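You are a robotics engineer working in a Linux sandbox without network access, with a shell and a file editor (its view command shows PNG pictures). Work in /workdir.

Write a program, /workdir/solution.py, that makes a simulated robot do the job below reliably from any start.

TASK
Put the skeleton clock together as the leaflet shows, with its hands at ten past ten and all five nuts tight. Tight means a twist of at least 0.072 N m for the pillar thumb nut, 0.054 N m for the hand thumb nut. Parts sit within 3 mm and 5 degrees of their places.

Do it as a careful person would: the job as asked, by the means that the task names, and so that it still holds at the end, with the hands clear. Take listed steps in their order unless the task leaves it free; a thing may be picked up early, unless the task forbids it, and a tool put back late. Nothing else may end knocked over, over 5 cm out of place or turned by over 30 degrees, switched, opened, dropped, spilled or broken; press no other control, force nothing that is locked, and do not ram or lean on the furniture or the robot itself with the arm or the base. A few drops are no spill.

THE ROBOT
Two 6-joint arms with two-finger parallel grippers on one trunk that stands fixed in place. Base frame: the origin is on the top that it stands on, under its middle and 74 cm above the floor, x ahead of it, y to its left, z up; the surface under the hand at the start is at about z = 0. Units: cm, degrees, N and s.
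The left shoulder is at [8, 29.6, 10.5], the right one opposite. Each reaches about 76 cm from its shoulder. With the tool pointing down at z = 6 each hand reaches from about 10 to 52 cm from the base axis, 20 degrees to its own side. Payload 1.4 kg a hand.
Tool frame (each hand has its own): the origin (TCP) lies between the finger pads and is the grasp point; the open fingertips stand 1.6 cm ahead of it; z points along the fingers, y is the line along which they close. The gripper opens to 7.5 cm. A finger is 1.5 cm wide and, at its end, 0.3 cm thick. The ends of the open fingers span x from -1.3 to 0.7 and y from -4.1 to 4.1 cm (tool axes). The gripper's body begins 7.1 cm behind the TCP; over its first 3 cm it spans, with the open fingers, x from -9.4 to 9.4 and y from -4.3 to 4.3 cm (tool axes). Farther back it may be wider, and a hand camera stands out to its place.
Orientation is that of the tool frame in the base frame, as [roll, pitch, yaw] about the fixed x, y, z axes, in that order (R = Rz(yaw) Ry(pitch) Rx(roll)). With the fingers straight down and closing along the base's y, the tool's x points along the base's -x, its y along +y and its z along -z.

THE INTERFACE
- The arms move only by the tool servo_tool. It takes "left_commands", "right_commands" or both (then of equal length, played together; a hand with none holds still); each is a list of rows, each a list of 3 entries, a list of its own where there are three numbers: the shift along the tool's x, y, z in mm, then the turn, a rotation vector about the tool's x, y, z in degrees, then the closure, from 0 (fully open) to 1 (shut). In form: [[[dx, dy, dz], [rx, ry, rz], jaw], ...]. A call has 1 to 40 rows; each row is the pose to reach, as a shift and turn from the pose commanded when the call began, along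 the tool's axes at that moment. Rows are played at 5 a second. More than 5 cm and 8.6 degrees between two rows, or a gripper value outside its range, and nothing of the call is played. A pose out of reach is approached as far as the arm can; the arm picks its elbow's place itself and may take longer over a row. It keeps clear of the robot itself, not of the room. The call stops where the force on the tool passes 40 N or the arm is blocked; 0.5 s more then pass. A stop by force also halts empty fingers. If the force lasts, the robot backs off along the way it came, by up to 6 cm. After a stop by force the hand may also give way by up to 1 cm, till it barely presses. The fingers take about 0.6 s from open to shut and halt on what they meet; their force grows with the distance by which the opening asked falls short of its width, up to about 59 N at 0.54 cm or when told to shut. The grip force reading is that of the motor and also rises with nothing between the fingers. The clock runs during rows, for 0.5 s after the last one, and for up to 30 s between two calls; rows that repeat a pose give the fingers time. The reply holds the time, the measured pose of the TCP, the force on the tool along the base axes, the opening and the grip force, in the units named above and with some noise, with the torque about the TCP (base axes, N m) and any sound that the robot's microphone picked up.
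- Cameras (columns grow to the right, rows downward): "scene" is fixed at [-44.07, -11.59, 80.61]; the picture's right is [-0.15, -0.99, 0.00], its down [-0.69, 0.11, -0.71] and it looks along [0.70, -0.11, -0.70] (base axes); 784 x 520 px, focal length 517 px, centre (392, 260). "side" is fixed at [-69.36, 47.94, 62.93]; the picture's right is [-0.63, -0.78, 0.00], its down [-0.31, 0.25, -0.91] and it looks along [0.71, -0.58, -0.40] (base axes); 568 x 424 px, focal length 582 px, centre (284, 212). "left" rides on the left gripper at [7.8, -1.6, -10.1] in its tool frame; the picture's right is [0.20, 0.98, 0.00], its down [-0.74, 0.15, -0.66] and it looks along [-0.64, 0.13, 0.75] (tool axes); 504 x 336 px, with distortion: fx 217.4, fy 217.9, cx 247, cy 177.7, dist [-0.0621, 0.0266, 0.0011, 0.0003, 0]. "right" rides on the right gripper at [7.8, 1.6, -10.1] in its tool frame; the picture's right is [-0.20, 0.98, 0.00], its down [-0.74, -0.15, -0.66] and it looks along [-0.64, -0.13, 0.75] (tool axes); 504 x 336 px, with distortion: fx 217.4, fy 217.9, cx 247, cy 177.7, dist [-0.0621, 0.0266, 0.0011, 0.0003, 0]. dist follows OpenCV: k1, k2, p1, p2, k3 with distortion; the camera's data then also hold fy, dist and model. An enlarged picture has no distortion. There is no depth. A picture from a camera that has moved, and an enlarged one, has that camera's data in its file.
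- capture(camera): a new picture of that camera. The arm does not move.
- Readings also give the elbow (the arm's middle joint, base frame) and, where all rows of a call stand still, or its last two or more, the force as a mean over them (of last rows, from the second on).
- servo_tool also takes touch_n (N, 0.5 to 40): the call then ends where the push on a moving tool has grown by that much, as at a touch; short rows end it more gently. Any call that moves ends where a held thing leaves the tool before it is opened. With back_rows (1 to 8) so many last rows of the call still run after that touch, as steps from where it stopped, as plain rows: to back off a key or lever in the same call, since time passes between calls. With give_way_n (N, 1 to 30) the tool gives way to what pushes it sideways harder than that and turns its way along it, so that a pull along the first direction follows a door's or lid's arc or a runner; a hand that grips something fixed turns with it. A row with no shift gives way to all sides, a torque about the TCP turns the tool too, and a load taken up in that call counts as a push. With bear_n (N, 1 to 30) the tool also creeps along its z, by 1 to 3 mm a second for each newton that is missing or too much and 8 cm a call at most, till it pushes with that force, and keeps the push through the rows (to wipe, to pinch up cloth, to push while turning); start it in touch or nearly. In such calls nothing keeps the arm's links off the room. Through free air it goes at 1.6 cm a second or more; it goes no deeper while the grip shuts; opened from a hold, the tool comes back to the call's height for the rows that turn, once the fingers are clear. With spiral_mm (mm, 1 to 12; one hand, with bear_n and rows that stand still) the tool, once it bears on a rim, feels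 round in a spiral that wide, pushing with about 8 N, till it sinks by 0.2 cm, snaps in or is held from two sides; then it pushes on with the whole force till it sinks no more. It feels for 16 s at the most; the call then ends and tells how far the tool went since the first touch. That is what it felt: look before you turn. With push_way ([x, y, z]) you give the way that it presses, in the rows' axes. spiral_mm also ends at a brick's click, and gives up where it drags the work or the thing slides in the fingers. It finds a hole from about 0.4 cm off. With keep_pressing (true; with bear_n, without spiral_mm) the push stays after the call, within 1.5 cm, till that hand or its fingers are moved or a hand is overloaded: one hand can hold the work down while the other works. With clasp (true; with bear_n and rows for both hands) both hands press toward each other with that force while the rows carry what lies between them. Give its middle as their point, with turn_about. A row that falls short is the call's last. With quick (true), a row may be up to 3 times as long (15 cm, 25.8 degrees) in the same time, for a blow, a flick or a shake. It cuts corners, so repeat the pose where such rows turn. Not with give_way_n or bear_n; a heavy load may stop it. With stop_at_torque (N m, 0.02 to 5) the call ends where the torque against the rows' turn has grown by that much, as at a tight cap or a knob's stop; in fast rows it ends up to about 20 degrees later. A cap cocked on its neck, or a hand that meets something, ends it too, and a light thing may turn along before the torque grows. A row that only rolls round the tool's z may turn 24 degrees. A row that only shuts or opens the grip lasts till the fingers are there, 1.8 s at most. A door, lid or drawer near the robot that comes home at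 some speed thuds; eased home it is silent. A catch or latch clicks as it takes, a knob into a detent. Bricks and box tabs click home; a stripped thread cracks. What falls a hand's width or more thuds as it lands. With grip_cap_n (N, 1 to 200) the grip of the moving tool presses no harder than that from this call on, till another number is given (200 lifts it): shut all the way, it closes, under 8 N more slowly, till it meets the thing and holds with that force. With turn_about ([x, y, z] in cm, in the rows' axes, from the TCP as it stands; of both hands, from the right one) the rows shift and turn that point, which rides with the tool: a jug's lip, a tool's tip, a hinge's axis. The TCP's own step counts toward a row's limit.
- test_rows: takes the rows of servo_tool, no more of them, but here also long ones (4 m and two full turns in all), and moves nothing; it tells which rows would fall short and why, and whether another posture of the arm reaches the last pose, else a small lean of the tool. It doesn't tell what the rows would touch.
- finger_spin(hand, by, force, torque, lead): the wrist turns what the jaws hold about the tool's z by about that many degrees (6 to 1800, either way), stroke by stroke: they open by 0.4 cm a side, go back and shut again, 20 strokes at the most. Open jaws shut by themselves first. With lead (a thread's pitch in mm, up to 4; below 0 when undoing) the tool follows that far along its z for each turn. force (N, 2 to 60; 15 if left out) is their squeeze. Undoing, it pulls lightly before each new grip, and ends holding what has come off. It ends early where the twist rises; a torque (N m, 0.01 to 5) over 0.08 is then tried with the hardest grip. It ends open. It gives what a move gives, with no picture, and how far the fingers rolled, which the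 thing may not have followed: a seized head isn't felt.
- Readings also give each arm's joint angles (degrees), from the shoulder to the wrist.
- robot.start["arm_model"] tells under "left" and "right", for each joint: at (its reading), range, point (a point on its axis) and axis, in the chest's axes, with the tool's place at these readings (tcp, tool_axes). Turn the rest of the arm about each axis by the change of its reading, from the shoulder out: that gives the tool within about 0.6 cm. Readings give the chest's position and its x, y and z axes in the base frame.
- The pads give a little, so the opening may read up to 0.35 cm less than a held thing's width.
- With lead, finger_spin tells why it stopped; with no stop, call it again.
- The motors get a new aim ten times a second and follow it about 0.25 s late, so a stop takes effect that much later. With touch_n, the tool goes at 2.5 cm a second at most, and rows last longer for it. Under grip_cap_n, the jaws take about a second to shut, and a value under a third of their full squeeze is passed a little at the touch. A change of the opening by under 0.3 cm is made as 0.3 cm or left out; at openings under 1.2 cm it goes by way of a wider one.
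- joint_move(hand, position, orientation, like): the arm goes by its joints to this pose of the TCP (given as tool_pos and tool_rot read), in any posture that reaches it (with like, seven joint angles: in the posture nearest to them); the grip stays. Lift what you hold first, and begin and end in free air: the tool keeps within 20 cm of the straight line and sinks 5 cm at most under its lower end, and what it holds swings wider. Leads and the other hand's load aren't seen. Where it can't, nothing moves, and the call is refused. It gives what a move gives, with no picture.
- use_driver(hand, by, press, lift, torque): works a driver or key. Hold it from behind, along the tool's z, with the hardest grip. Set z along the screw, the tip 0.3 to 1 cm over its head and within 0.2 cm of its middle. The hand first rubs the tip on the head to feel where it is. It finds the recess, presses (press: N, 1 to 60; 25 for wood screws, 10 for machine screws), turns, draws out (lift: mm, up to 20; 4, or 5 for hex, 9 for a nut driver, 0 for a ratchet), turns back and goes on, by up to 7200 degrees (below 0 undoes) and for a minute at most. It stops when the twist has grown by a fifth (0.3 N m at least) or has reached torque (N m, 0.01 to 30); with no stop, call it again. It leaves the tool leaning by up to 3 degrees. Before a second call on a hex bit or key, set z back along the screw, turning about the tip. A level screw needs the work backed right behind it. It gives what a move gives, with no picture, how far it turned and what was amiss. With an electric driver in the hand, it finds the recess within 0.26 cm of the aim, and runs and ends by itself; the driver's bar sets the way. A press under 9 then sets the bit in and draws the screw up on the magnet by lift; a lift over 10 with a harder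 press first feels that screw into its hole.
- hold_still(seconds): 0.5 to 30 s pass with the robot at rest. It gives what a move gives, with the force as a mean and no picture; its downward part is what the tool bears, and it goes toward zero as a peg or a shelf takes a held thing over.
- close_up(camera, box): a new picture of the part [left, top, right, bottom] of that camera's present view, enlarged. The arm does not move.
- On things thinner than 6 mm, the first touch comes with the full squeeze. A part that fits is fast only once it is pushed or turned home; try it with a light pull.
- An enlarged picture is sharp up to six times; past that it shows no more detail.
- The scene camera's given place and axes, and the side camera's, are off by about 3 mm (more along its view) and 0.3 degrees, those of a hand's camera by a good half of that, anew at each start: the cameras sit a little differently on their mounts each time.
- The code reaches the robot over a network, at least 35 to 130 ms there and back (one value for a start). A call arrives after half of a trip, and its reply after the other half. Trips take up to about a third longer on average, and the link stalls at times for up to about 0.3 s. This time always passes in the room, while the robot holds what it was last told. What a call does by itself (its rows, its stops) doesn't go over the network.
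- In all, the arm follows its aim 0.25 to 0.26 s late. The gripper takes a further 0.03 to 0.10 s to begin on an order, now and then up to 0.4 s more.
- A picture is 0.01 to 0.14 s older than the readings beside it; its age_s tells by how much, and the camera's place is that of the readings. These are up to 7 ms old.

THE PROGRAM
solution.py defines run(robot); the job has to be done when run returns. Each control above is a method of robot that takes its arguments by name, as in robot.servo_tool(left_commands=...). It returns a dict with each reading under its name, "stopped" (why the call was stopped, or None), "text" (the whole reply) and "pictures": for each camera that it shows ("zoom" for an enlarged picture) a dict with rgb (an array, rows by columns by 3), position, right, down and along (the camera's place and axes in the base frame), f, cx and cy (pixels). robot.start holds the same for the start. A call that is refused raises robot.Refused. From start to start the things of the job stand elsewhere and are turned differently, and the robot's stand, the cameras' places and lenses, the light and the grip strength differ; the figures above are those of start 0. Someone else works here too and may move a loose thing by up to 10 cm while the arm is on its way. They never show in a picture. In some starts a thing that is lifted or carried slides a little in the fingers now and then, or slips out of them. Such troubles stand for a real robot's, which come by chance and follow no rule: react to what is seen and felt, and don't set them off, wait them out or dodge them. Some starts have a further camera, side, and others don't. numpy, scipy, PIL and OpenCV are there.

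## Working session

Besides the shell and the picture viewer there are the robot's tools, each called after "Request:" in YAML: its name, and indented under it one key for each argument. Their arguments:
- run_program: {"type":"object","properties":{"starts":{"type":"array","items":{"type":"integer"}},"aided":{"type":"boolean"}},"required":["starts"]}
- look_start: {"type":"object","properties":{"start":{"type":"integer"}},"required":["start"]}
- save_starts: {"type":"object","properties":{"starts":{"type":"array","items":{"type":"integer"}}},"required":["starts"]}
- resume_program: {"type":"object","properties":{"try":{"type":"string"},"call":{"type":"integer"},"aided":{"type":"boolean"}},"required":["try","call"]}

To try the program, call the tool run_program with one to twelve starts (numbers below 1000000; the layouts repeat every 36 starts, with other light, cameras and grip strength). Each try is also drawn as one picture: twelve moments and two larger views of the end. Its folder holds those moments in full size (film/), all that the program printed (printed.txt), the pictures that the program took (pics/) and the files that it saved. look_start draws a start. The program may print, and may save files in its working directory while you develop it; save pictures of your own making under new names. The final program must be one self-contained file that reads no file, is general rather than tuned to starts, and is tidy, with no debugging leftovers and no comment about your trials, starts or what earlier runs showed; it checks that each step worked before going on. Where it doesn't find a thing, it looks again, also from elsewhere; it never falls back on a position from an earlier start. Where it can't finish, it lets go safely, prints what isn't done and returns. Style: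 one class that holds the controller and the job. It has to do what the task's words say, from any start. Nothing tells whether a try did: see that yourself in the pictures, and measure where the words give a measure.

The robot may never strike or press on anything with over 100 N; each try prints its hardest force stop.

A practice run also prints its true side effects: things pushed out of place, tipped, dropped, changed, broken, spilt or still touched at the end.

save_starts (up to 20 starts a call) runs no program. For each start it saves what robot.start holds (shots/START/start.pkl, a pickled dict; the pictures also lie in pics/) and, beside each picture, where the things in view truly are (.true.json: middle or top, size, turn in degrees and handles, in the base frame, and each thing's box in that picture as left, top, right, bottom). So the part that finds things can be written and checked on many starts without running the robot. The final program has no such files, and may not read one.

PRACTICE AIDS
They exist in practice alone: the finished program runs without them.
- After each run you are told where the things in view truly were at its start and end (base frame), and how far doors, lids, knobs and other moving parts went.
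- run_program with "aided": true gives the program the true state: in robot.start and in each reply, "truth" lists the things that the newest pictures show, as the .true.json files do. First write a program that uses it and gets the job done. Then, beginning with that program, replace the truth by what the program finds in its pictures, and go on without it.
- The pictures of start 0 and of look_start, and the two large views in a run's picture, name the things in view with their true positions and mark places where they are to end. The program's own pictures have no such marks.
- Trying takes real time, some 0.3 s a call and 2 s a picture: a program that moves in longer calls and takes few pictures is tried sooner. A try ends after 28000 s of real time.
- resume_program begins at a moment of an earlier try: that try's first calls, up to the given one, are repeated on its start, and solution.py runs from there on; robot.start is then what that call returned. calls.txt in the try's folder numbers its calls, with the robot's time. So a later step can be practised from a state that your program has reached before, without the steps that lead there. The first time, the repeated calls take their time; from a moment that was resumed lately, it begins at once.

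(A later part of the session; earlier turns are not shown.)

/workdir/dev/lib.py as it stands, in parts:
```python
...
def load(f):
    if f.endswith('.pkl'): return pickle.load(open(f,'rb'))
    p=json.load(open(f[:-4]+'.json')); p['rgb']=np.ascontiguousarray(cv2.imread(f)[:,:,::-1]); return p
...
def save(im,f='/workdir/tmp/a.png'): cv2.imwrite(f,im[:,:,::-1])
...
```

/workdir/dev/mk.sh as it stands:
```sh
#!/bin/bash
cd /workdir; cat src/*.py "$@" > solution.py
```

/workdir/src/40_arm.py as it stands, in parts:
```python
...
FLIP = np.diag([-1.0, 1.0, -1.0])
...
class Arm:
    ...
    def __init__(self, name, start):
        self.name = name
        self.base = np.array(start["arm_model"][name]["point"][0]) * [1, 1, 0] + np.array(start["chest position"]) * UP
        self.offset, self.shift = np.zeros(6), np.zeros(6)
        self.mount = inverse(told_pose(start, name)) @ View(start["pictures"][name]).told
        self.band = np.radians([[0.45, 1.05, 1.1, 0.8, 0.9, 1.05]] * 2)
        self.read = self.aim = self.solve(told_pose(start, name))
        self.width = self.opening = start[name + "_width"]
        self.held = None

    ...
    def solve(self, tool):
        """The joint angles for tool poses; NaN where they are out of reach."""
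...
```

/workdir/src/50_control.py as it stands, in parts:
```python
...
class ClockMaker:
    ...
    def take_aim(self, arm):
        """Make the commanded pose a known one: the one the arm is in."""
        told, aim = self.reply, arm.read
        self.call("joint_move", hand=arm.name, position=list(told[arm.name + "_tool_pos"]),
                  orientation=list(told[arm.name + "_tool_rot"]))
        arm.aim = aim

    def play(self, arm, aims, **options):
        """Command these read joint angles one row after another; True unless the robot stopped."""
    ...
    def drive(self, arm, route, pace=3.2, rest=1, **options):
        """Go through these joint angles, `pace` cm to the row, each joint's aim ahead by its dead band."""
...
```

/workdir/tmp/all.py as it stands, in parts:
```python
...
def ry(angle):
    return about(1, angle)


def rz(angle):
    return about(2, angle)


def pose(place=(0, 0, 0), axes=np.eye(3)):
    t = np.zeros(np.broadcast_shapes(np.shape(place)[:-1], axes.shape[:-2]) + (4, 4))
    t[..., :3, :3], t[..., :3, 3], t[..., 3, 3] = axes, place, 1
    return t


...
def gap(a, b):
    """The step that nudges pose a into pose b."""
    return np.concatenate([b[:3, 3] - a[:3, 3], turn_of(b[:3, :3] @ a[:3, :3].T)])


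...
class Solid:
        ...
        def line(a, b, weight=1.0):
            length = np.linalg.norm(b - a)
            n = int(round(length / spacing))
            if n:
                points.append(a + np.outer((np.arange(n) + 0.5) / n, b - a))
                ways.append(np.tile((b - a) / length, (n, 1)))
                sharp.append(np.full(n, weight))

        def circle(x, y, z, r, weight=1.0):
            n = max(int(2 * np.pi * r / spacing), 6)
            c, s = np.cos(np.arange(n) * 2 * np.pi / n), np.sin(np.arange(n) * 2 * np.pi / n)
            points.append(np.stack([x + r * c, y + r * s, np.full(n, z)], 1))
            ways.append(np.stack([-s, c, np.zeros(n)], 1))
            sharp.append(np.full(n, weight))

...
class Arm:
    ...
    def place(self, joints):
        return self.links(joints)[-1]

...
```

Request:
run_program:
  starts: [4,29]

```text
start 4: the program crashed; ended at 1 s after 2 calls; force stops 0; side effects: none; picture: runs/011_start4/film.png
truly, at the start (base frame, cm): clock backboard middle [22.0, 1.1, 6.3], turned -85.0 degrees; mainspring barrel middle [17.6, 23.5, 1.4], turned 2.0 degrees; large clock wheel middle [17.7, 34.1, 1.8], turned 136.0 degrees; copper clock wheel middle [22.8, 15.9, 2.9], turned -172.0 degrees; escape wheel middle [37.6, 7.9, 2.2], turned 157.0 degrees; clock anchor middle [31.4, 44.6, 2.2], turned -6.0 degrees; clock front plate middle [23.8, -19.0, 1.2], turned -105.0 degrees; cannon pinion middle [45.9, 30.6, 1.4], turned -44.0 degrees; minute wheel middle [48.1, 21.0, 0.7], turned -175.0 degrees; hour wheel middle [51.8, 36.9, 1.1], turned -134.0 degrees; clock dial middle [22.1, -37.6, 1.3], turned -99.0 degrees; hour hand middle [51.5, -23.2, 0.4], turned 25.0 degrees; minute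 hand middle [34.7, -39.8, 0.4], turned 111.0 degrees; pillar thumb nut middle [38.2, 1.0, 0.5], turned 172.0 degrees; pillar thumb nut middle [47.0, -1.6, 0.5], turned -151.0 degrees; pillar thumb nut middle [36.2, -29.4, 0.5], turned -34.0 degrees
truly, at the end (base frame, cm): clock backboard middle [22.0, 1.1, 6.3], turned -85.0 degrees; mainspring barrel middle [17.6, 23.5, 1.4], turned 2.0 degrees; large clock wheel middle [17.7, 34.1, 1.8], turned 136.0 degrees; copper clock wheel middle [22.8, 15.9, 2.9], turned -172.0 degrees; escape wheel middle [37.6, 7.9, 2.2], turned 157.0 degrees; clock anchor middle [31.4, 44.6, 2.2], turned -6.0 degrees; clock front plate middle [23.8, -19.0, 1.2], turned -105.0 degrees; cannon pinion middle [45.9, 30.6, 1.4], turned -44.0 degrees; minute wheel middle [48.1, 21.0, 0.7], turned -175.0 degrees; hour wheel middle [51.8, 36.9, 1.1], turned -134.0 degrees; clock dial middle [22.1, -37.6, 1.3], turned -99.0 degrees; hour hand middle [51.5, -23.2, 0.4], turned 25.0 degrees; minute hand middle [34.7, -39.8, 0.4], turned 111.0 degrees; pillar thumb nut middle [38.2, 1.0, 0.5], turned 172.0 degrees; pillar thumb nut middle [47.0, -1.6, 0.5], turned -151.0 degrees; pillar thumb nut middle [36.2, -29.4, 0.5], turned -34.0 degrees
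Traceback (most recent call last):
  File "solution.py", line 731, in run
    c.drive(a,[a.solve(T)]); print('big',gap(a.tool,T)*[1,1,1,57,57,57],c.reply['time'])
    ~~~~~~~^^^^^^^^^^^^^^^^
  File "solution.py", line 719, in drive
    done = self.play(arm, np.clip(aims, LOWEST - 0.025, HIGHEST + 0.025), **options)
  File "solution.py", line 695, in play
    reply = self.call("servo_tool", **{arm.name + "_commands": commands}, **options)
  File "solution.py", line 671, in call
    self.reply = getattr(self.robot, control)(**arguments)
                 ~~~~~~~~~~~~~~~~~~~~~~~~~~~~^^^^^^^^^^^^^
Refused: -0.0013333333333334085 is not a number from 0 to 1

start 29: the program ran to its end; ended at 129 s after 83 calls; force stops 0; side effects: none; picture: runs/011_start29/film.png
truly, at the start (base frame, cm): clock backboard middle [23.6, 0.8, 6.3], turned -87.0 degrees; mainspring barrel middle [28.9, 42.1, 1.4], turned 93.0 degrees; large clock wheel middle [44.9, 16.7, 2.8], turned -33.0 degrees; copper clock wheel middle [40.5, -7.2, 1.9], turned 45.0 degrees; escape wheel middle [36.0, 38.7, 2.2], turned -107.0 degrees; clock anchor middle [43.6, 6.8, 2.2], turned 34.0 degrees; clock front plate middle [23.4, -20.2, 1.2], turned -47.0 degrees; cannon pinion middle [25.4, 29.0, 1.4], turned -176.0 degrees; minute wheel middle [24.0, 14.1, 0.7], turned -111.0 degrees; hour wheel middle [33.0, 28.5, 2.1], turned -143.0 degrees; clock dial middle [27.1, -38.0, 1.3], turned -27.0 degrees; hour hand middle [53.4, -33.6, 0.4], turned -149.0 degrees; minute hand middle [52.8, -48.0, 0.4], turned -148.0 degrees; pillar thumb nut middle [47.5, -12.1, 0.5], turned 33.0 degrees; pillar thumb nut middle [36.3, 0.6, 0.5], turned -166.0 degrees; pillar thumb nut middle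 [44.3, -19.0, 0.5], turned -35.0 degrees
truly, at the end (base frame, cm): clock backboard middle [23.6, 0.8, 6.3], turned -87.0 degrees; mainspring barrel middle [28.9, 42.1, 1.4], turned 93.0 degrees; large clock wheel middle [44.9, 16.7, 2.8], turned -33.0 degrees; copper clock wheel middle [40.5, -7.2, 1.9], turned 45.0 degrees; escape wheel middle [36.0, 38.7, 2.2], turned -107.0 degrees; clock anchor middle [43.6, 6.8, 2.2], turned 34.0 degrees; clock front plate middle [23.4, -20.2, 1.2], turned -47.0 degrees; cannon pinion middle [25.4, 29.0, 1.4], turned -176.0 degrees; minute wheel middle [24.0, 14.1, 0.7], turned -111.0 degrees; hour wheel middle [33.0, 28.5, 2.1], turned -143.0 degrees; clock dial middle [27.1, -38.0, 1.3], turned -27.0 degrees; hour hand middle [53.4, -33.6, 0.4], turned -149.0 degrees; pillar thumb nut middle [47.5, -12.1, 0.5], turned 33.0 degrees; pillar thumb nut middle [36.3, 0.6, 0.5], turned -166.0 degrees; pillar thumb nut middle [44.3, -19.0, 0.5], turned -35.0 degrees; pillar thumb nut middle [43.1, -15.2, 0.5], turned -6.0 degrees
0.278 0.093 0.133 0.065] rot 0.18 creep 0.03 band [0.35 0.83 0.92 0.55 0.48 0.53 0.07 1.07 0.96 0.57 0.59 0.61]
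[0.103 0.22  0.106 0.127] rot 0.19 creep 0.022 band [0.35 0.7  0.83 0.48 0.52 0.47 0.22 1.04 0.83 0.51 0.59 0.47]
[0.073 0.016 0.062 0.085] rot 0.24 creep 0.01 band [0.35 0.58 0.83 0.54 0.45 0.49 0.27 0.87 0.88 0.51 0.52 0.46]
[0.12  0.093 0.156 0.188] rot 0.33 creep 0.03 band [0.18 0.64 0.67 0.44 0.4  0.42 0.16 0.83 0.86 0.41 0.62 0.49]
[0.137 0.108 0.061 0.054] rot 0.08 creep 0.014 band [0.04 0.83 0.67 0.41 0.37 0.36 0.2  0.88 0.95 0.41 0.51 0.43]
[0.012 0.049 0.044 0.031] rot 0.08 creep 0.014 band [0.05 0.83 0.7  0.44 0.43 0.62 0.19 1.1  0.88 0.54 0.43 0.43]
[0.222 0.138 0.046 0.053] rot 0.15 creep 0.014 band [0.2  0.7  0.71 0.49 0.38 0.59 0.17 0.87 1.05 0.54 0.42 0.4 ]
big [-0.06   0.08  -0.39   0.164  0.682  0.181] 66.3
[0.392 0.221 0.274 0.096] rot 0.13 creep 0.05 band [0.23 0.95 0.81 0.37 0.46 0.54 0.07 1.05 0.74 0.53 0.42 0.35]
[0.361 0.42  0.264 0.099] rot 0.14 creep 0.041 band [0.13 0.95 0.68 0.4  0.6  0.47 0.08 1.44 0.93 0.78 0.42 0.46]
[0.167 0.182 0.075 0.099] rot 0.19 creep 0.0 band [0.13 1.   0.72 0.27 0.43 0.47 0.29 1.51 0.78 0.65 0.38 0.46]
[0.191 0.077 0.066 0.283] rot 0.48 creep 0.035 band [0.32 1.29 0.72 0.51 0.39 0.47 0.29 1.51 0.95 0.66 0.35 0.68]
[0.144 0.079 0.256 0.188] rot 0.14 creep 0.042 band [0.2  1.25 0.72 0.5  0.39 0.45 0.27 1.49 0.95 0.55 0.33 0.58]
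[0.142 0.136 0.132 0.329] rot 0.44 creep 0.028 band [0.27 1.   0.46 0.48 0.38 0.48 0.27 1.38 0.98 0.43 0.25 0.59]
[0.074 0.089 0.033 0.17 ] rot 0.22 creep 0.014 band [0.17 1.   0.64 0.46 0.68 0.62 0.3  1.51 0.91 0.49 0.35 0.52]
[0.111 0.067 0.042 0.14 ] rot 0.34 creep 0.017 band [0.29 1.02 0.65 0.45 0.68 0.55 0.3  1.61 0.87 0.58 0.33 0.56]
time: 129.4
left_tool_pos: [45.88, 42.29, 11.83]
left_tool_rot: [179.9, 14.6, -119.6]
left_ft_force: [3.8, 0.9, 1.7]
left_mean force: [3.72, 0.61, 1.21]
left_moment: [0.01, 0.01, -0.01]
left_width: 7.49
left_finger_force: 0.0
left_joint angles: [-17.2, 30.5, 0.0, 66.3, 72.6, 100.0, 42.3]
left_elbow: [20.72, 34.51, 33.31]
right_tool_pos: [39.79, -29.47, 12.22]
right_tool_rot: [179.4, -1.2, 179.7]
right_ft_force: [-0.4, -0.9, 0.1]
right_mean force: [-0.12, -0.03, -0.09]
right_moment: [-0.02, 0.0, -0.01]
right_width: 7.49
right_finger_force: 0.1
right_joint angles: [0.5, 26.0, 0.0, 73.5, 81.8, 89.3, 0.8]
right_elbow: [19.59, -29.9, 34.19]
chest position: [-0.0, -0.0, 10.53]
chest axes: [[1.0, 0.0, 0.0], [0.0, 1.0, 0.0], [0.0, 0.0, 1.0]]
```

```bash
cd /workdir; python3 -c "import matplotlib" ; cat > tmp/t3.py <<'E'
exec(open('/workdir/dev/lib.py').read())
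L=pickle.load(open(sys.argv[1],'rb'))
im=np.full((700,1500,3),255,np.uint8)
for j in range(6):
    ox,oy=250+500*(j%3),175+350*(j//3)
    cv2.line(im,(ox-240,oy),(ox+240,oy),(0,0,0)); cv2.line(im,(ox,oy-170),(ox,oy+170),(0,0,0))
    for t in np.arange(-2,2.1,.5): cv2.line(im,(ox+int(t*110),oy-3),(ox+int(t*110),oy+3),(0,0,0)); cv2.line(im,(ox-3,oy+int(t*110)),(ox+3,oy+int(t*110)),(0,0,0)) if abs(t)<1.6 else 0
    for i,l in enumerate(L):
        x,y=np.degrees([l['aim'][j]-l['q0'][j],l['q1'][j]-l['q0'][j]]); cv2.circle(im,(ox+int(x*110),oy-int(y*110)),3,(255,0,0) if i<len(L)/2 else (0,0,255),-1)
save(im)
E
python3 tmp/t3.py runs/011_start29/L.pkl
```

```text
Traceback (most recent call last):
  File "<string>", line 1, in <module>
    import matplotlib
ModuleNotFoundError: No module named 'matplotlib'
```

View /workdir/tmp/a.png

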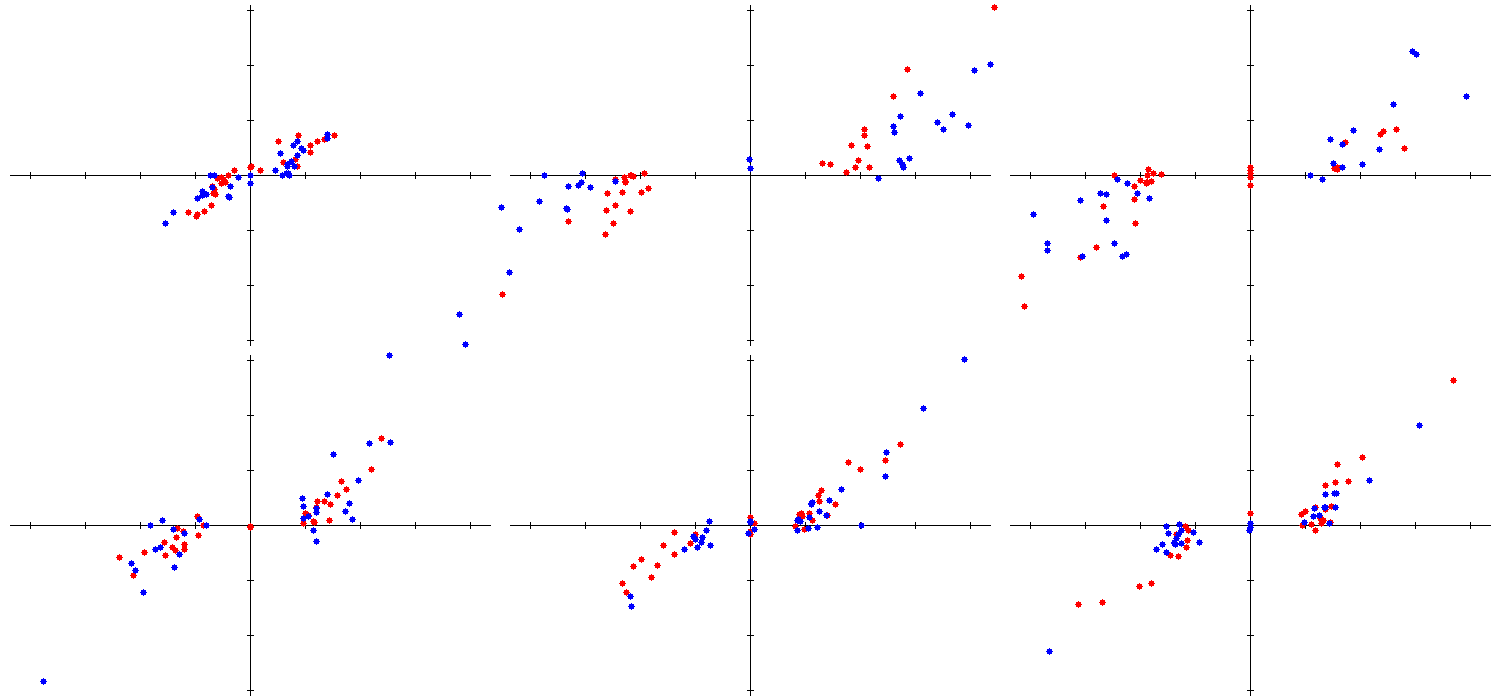

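```bash
cd /workdir; sed -i 's/self.width = self.opening = start\[name + "_width"\]/self.width = self.opening = min(start[name + "_width"], 7.5)/' src/40_arm.py; cat > dev/e7.py <<'E'
import pickle
def run(robot):
    c=ClockMaker(robot); a=c.arms[0]; c.take_aim(a); L=[]
    T=pose([40,32,13],rz(0)@ry(-np.radians(15))@FLIP); c.drive(a,[a.solve(T)]); q=a.read.copy(); sg=np.radians([1,1,-1,1,1,1])
    seq=list(np.arange(0,2.5,.125))+list(np.arange(2.5,-2.5,-.125))+list(np.arange(-2.5,2.5,.125))+[2.5]*6+[1.2,2.5,1.2,2.6,1.2,2.7,1.2,2.8,1.2,2.9,1.2,3,1.2]+[1.2,0,1.2,-.1,1.2,-.2,1.2,-.3,1.2,-.4]
    for x in seq:
        c.play(a,[q+sg*x]); L.append((x,(a.read-q)/sg,c.reply['left_joint angles']))
    pickle.dump(L,open('L.pkl','wb'))
E
dev/mk.sh dev/e7.py; cat > tmp/t3.py <<'E'
exec(open('/workdir/dev/lib.py').read())
L=pickle.load(open(sys.argv[1],'rb'))
im=np.full((900,1500,3),255,np.uint8)
for j in range(6):
    ox,oy=250+500*(j%3),225+450*(j//3); k=80
    cv2.line(im,(ox-240,oy),(ox+240,oy),(0,0,0)); cv2.line(im,(ox,oy-200),(ox,oy+200),(0,0,0))
    for t in np.arange(-2.5,2.6,.5): cv2.line(im,(ox+int(t*k),oy-3),(ox+int(t*k),oy+3),(0,0,0)); cv2.line(im,(ox-3,oy+int(t*k)),(ox+3,oy+int(t*k)),(0,0,0))
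    P=[(ox+int(x*k),oy-int(y[j]*k)) for x,y,_ in L]
    for i,(p,q) in enumerate(zip(P,P[1:])): col=(255,0,0) if i<106 else (0,0,255); cv2.line(im,p,q,col,1,16); cv2.circle(im,q,2,col,-1)
save(im)
E
```

```text
(no output)
```

Request:
run_program:
  starts: [29]

```text
start 29: the program ran to its end; ended at 106 s after 131 calls; force stops 0; side effects: none; picture: runs/012_start29/film.png
truly, at the start (base frame, cm): clock backboard middle [23.6, 0.8, 6.3], turned -87.0 degrees; mainspring barrel middle [28.9, 42.1, 1.4], turned 93.0 degrees; large clock wheel middle [44.9, 16.7, 2.8], turned -33.0 degrees; copper clock wheel middle [40.5, -7.2, 1.9], turned 45.0 degrees; escape wheel middle [36.0, 38.7, 2.2], turned -107.0 degrees; clock anchor middle [43.6, 6.8, 2.2], turned 34.0 degrees; clock front plate middle [23.4, -20.2, 1.2], turned -47.0 degrees; cannon pinion middle [25.4, 29.0, 1.4], turned -176.0 degrees; minute wheel middle [24.0, 14.1, 0.7], turned -111.0 degrees; hour wheel middle [33.0, 28.5, 2.1], turned -143.0 degrees; clock dial middle [27.1, -38.0, 1.3], turned -27.0 degrees; hour hand middle [53.4, -33.6, 0.4], turned -149.0 degrees; minute hand middle [52.8, -48.0, 0.4], turned -148.0 degrees; pillar thumb nut middle [47.5, -12.1, 0.5], turned 33.0 degrees; pillar thumb nut middle [36.3, 0.6, 0.5], turned -166.0 degrees; pillar thumb nut middle [44.3, -19.0, 0.5], turned -35.0 degrees
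truly, at the end (base frame, cm): clock backboard middle [23.6, 0.8, 6.3], turned -87.0 degrees; mainspring barrel middle [28.9, 42.1, 1.4], turned 93.0 degrees; large clock wheel middle [44.9, 16.7, 2.8], turned -33.0 degrees; copper clock wheel middle [40.5, -7.2, 1.9], turned 45.0 degrees; escape wheel middle [36.0, 38.7, 2.2], turned -107.0 degrees; clock anchor middle [43.6, 6.8, 2.2], turned 34.0 degrees; clock front plate middle [23.4, -20.2, 1.2], turned -47.0 degrees; cannon pinion middle [25.4, 29.0, 1.4], turned -176.0 degrees; minute wheel middle [24.0, 14.1, 0.7], turned -111.0 degrees; hour wheel middle [33.0, 28.5, 2.1], turned -143.0 degrees; clock dial middle [27.1, -38.0, 1.3], turned -27.0 degrees; hour hand middle [53.4, -33.6, 0.4], turned -149.0 degrees; minute hand middle [52.8, -48.0, 0.4], turned -148.0 degrees; pillar thumb nut middle [47.5, -12.1, 0.5], turned 33.0 degrees; pillar thumb nut middle [36.3, 0.6, 0.5], turned -166.0 degrees; pillar thumb nut middle [44.3, -19.0, 0.5], turned -35.0 degrees
```

```bash
cd /workdir; python3 tmp/t3.py runs/012_start29/L.pkl
```

```text
(no output)
```

View /workdir/tmp/a.png

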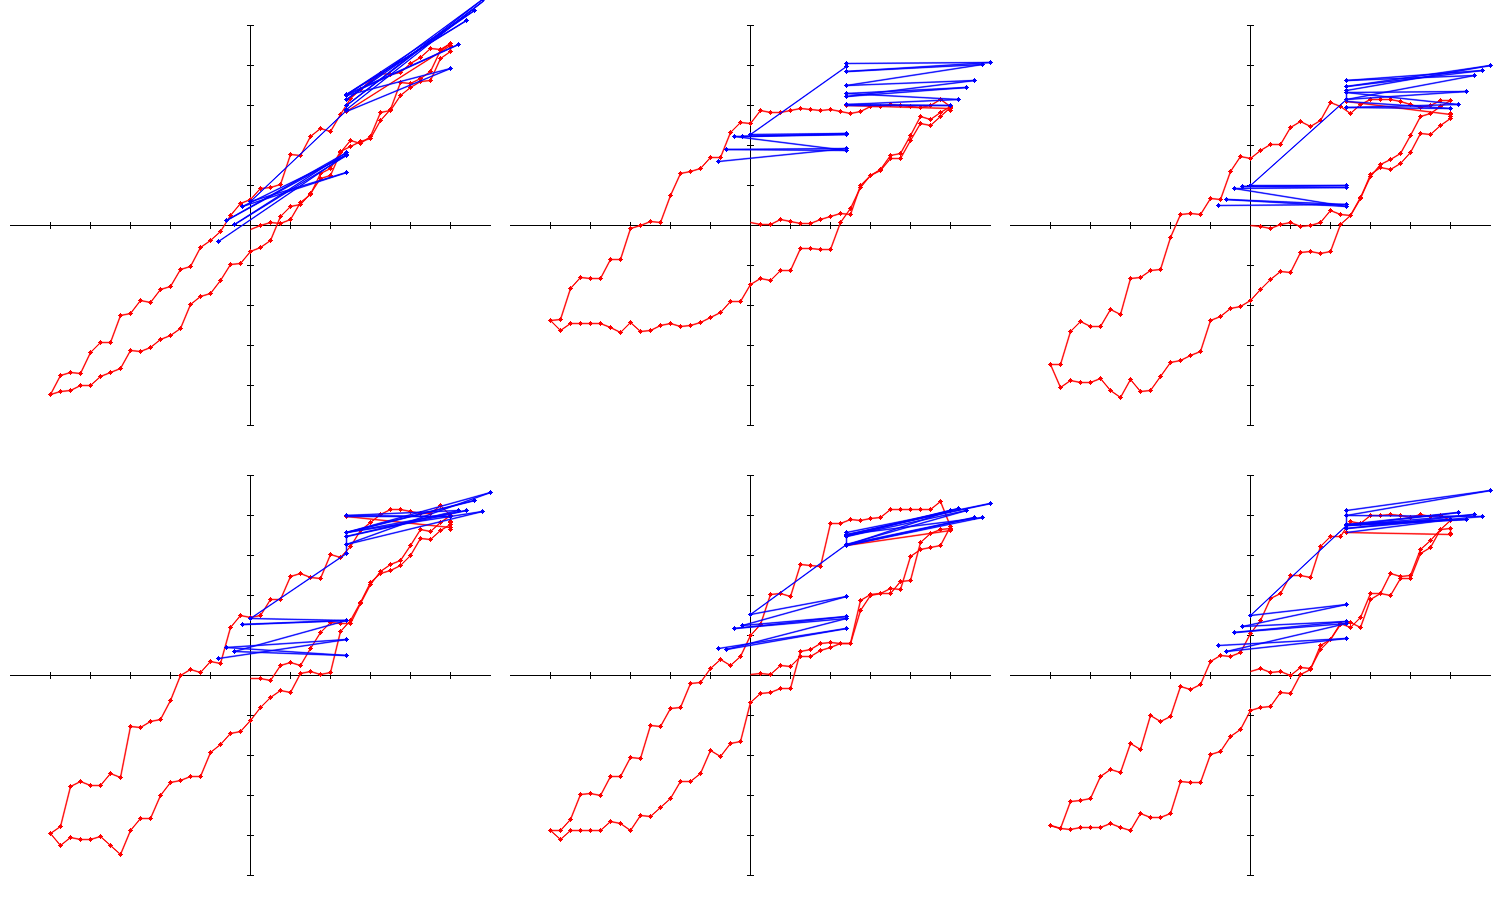

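```bash
cd /workdir; cat > dev/e7.py <<'E'
import pickle
def run(robot):
    np.set_printoptions(precision=2,suppress=True,linewidth=200)
    c=ClockMaker(robot); a=c.arms[0]; c.take_aim(a); L=[]; R=c.random
    T=pose([40,32,13],rz(0)@ry(-np.radians(15))@FLIP); c.drive(a,[a.solve(T)]); q=a.read.copy(); sg=np.radians([1,1,-1,1,1,1]); b=np.array([.3,1.15,1.0,.65,.55,.6])
    for k in range(70):
        q0=a.read; s=np.where(np.abs(q0-q)>.02,np.sign(q-q0),R.choice([-1,1],6)); x=s*np.radians(b*R.uniform(.8,1.7,6)+R.uniform(0,.4,6))
        c.play(a,[q0+x,q0]); L.append(dict(q0=q0,aim=q0+x,q1=a.read))
    pickle.dump(L,open('L.pkl','wb'))
    for name,amps in (('short',[1.6,1.45,1.3,1.15,1.0,.85]),('long',np.linspace(1.7,.8,16)),('slow',np.repeat(np.linspace(1.5,.7,10),2))):
        E=[];P=[]
        for k in range(10):
            g=q+R.normal(size=6)*.006; rep=2 if name=='slow' else 1
            c.play(a,[g+sg*b*A*(-1)**(i//rep) for i,A in enumerate(amps)]+[g]); E.append(np.degrees(a.read-g)); P.append(gap(a.place(g),a.tool)[:3]*10)
        print(name,np.mean(E,0),np.std(E,0),'mm',np.mean(P,0),np.std(P,0))
E
dev/mk.sh dev/e7.py; cat > tmp/t3.py <<'E'
exec(open('/workdir/dev/lib.py').read())
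L=pickle.load(open(sys.argv[1],'rb'))
im=np.full((600,1500,3),255,np.uint8); k=90
for j in range(6):
    ox,oy=250+500*(j%3),150+300*(j//3)
    cv2.line(im,(ox-240,oy),(ox+240,oy),(0,0,0)); cv2.line(im,(ox,oy-140),(ox,oy+140),(0,0,0))
    for t in np.arange(-2.5,2.6,.5): cv2.line(im,(ox+int(t*k),oy-3),(ox+int(t*k),oy+3),(0,0,0)); cv2.line(im,(ox-3,oy+int(t*k*2)),(ox+3,oy+int(t*k*2)),(0,0,0)) if abs(t)<.8 else 0
    for i,l in enumerate(L):
        x,y=np.degrees([l['aim'][j]-l['q0'][j],l['q1'][j]-l['q0'][j]]); cv2.circle(im,(ox+int(x*k),oy-int(y*k*2)),3,(255,0,0),-1)
save(im)
E
```

```text
(no output)
```

Request:
run_program:
  starts: [29]

```text
start 29: the program ran to its end; ended at 181 s after 102 calls; force stops 0; side effects: none; picture: runs/013_start29/film.png
truly, at the start (base frame, cm): clock backboard middle [23.6, 0.8, 6.3], turned -87.0 degrees; mainspring barrel middle [28.9, 42.1, 1.4], turned 93.0 degrees; large clock wheel middle [44.9, 16.7, 2.8], turned -33.0 degrees; copper clock wheel middle [40.5, -7.2, 1.9], turned 45.0 degrees; escape wheel middle [36.0, 38.7, 2.2], turned -107.0 degrees; clock anchor middle [43.6, 6.8, 2.2], turned 34.0 degrees; clock front plate middle [23.4, -20.2, 1.2], turned -47.0 degrees; cannon pinion middle [25.4, 29.0, 1.4], turned -176.0 degrees; minute wheel middle [24.0, 14.1, 0.7], turned -111.0 degrees; hour wheel middle [33.0, 28.5, 2.1], turned -143.0 degrees; clock dial middle [27.1, -38.0, 1.3], turned -27.0 degrees; hour hand middle [53.4, -33.6, 0.4], turned -149.0 degrees; minute hand middle [52.8, -48.0, 0.4], turned -148.0 degrees; pillar thumb nut middle [47.5, -12.1, 0.5], turned 33.0 degrees; pillar thumb nut middle [36.3, 0.6, 0.5], turned -166.0 degrees; pillar thumb nut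 middle [44.3, -19.0, 0.5], turned -35.0 degrees
truly, at the end (base frame, cm): clock backboard middle [23.6, 0.8, 6.3], turned -87.0 degrees; mainspring barrel middle [28.9, 42.1, 1.4], turned 93.0 degrees; large clock wheel middle [44.9, 16.7, 2.8], turned -33.0 degrees; copper clock wheel middle [40.5, -7.2, 1.9], turned 45.0 degrees; escape wheel middle [36.0, 38.7, 2.2], turned -107.0 degrees; clock anchor middle [43.6, 6.8, 2.2], turned 34.0 degrees; clock front plate middle [23.4, -20.2, 1.2], turned -47.0 degrees; cannon pinion middle [25.4, 29.0, 1.4], turned -176.0 degrees; minute wheel middle [24.0, 14.1, 0.7], turned -111.0 degrees; hour wheel middle [33.0, 28.5, 2.1], turned -143.0 degrees; clock dial middle [27.1, -38.0, 1.3], turned -27.0 degrees; hour hand middle [53.4, -33.6, 0.4], turned -149.0 degrees; minute hand middle [52.8, -48.0, 0.4], turned -148.0 degrees; pillar thumb nut middle [47.5, -12.1, 0.5], turned 33.0 degrees; pillar thumb nut middle [36.3, 0.6, 0.5], turned -166.0 degrees; pillar thumb nut middle [44.3, -19.0, 0.5], turned -35.0 degrees
short [ 0.02  0.44  0.2  -0.12 -0.   -0.1 ] [0.17 0.19 0.18 0.19 0.15 0.23] mm [-0.16  0.15 -3.39] [1.13 1.22 1.69]
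long [ 0.02  0.45  0.21 -0.12  0.03 -0.04] [0.1  0.18 0.16 0.14 0.14 0.12] mm [-0.22  0.26 -3.42] [0.71 0.76 1.56]
slow [ 0.    0.18  0.34 -0.14 -0.04 -0.05] [0.07 0.08 0.12 0.08 0.07 0.08] mm [-0.77 -0.13 -2.58] [0.27 0.42 0.3 ]
```

```bash
cd /workdir; python3 tmp/t3.py runs/013_start29/L.pkl
```

```text
(no output)
```

View /workdir/tmp/a.png

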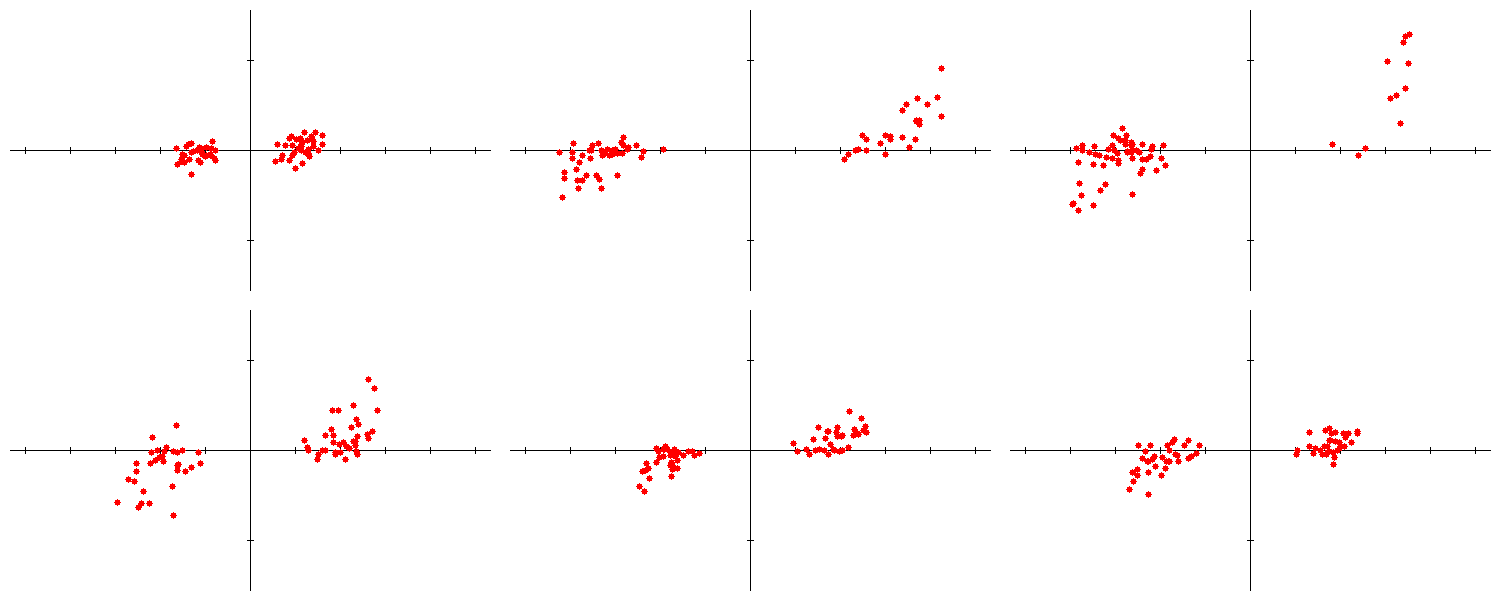

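```bash
cd /workdir && ls && wc -l src/*.py dev/*.py
```

```text
dev
pics
runs
shots
solution.py
src
start0
tmp
  109 src/10_geom.py
  301 src/20_vision.py
  132 src/30_shapes.py
  106 src/40_arm.py
   76 src/50_control.py
   96 dev/base.py
   22 dev/e1.py
   42 dev/e2.py
   36 dev/e3.py
   22 dev/e4.py
   11 dev/e5.py
   15 dev/e6.py
   15 dev/e7.py
   62 dev/lib.py
   14 dev/view.py
 1059 total
```

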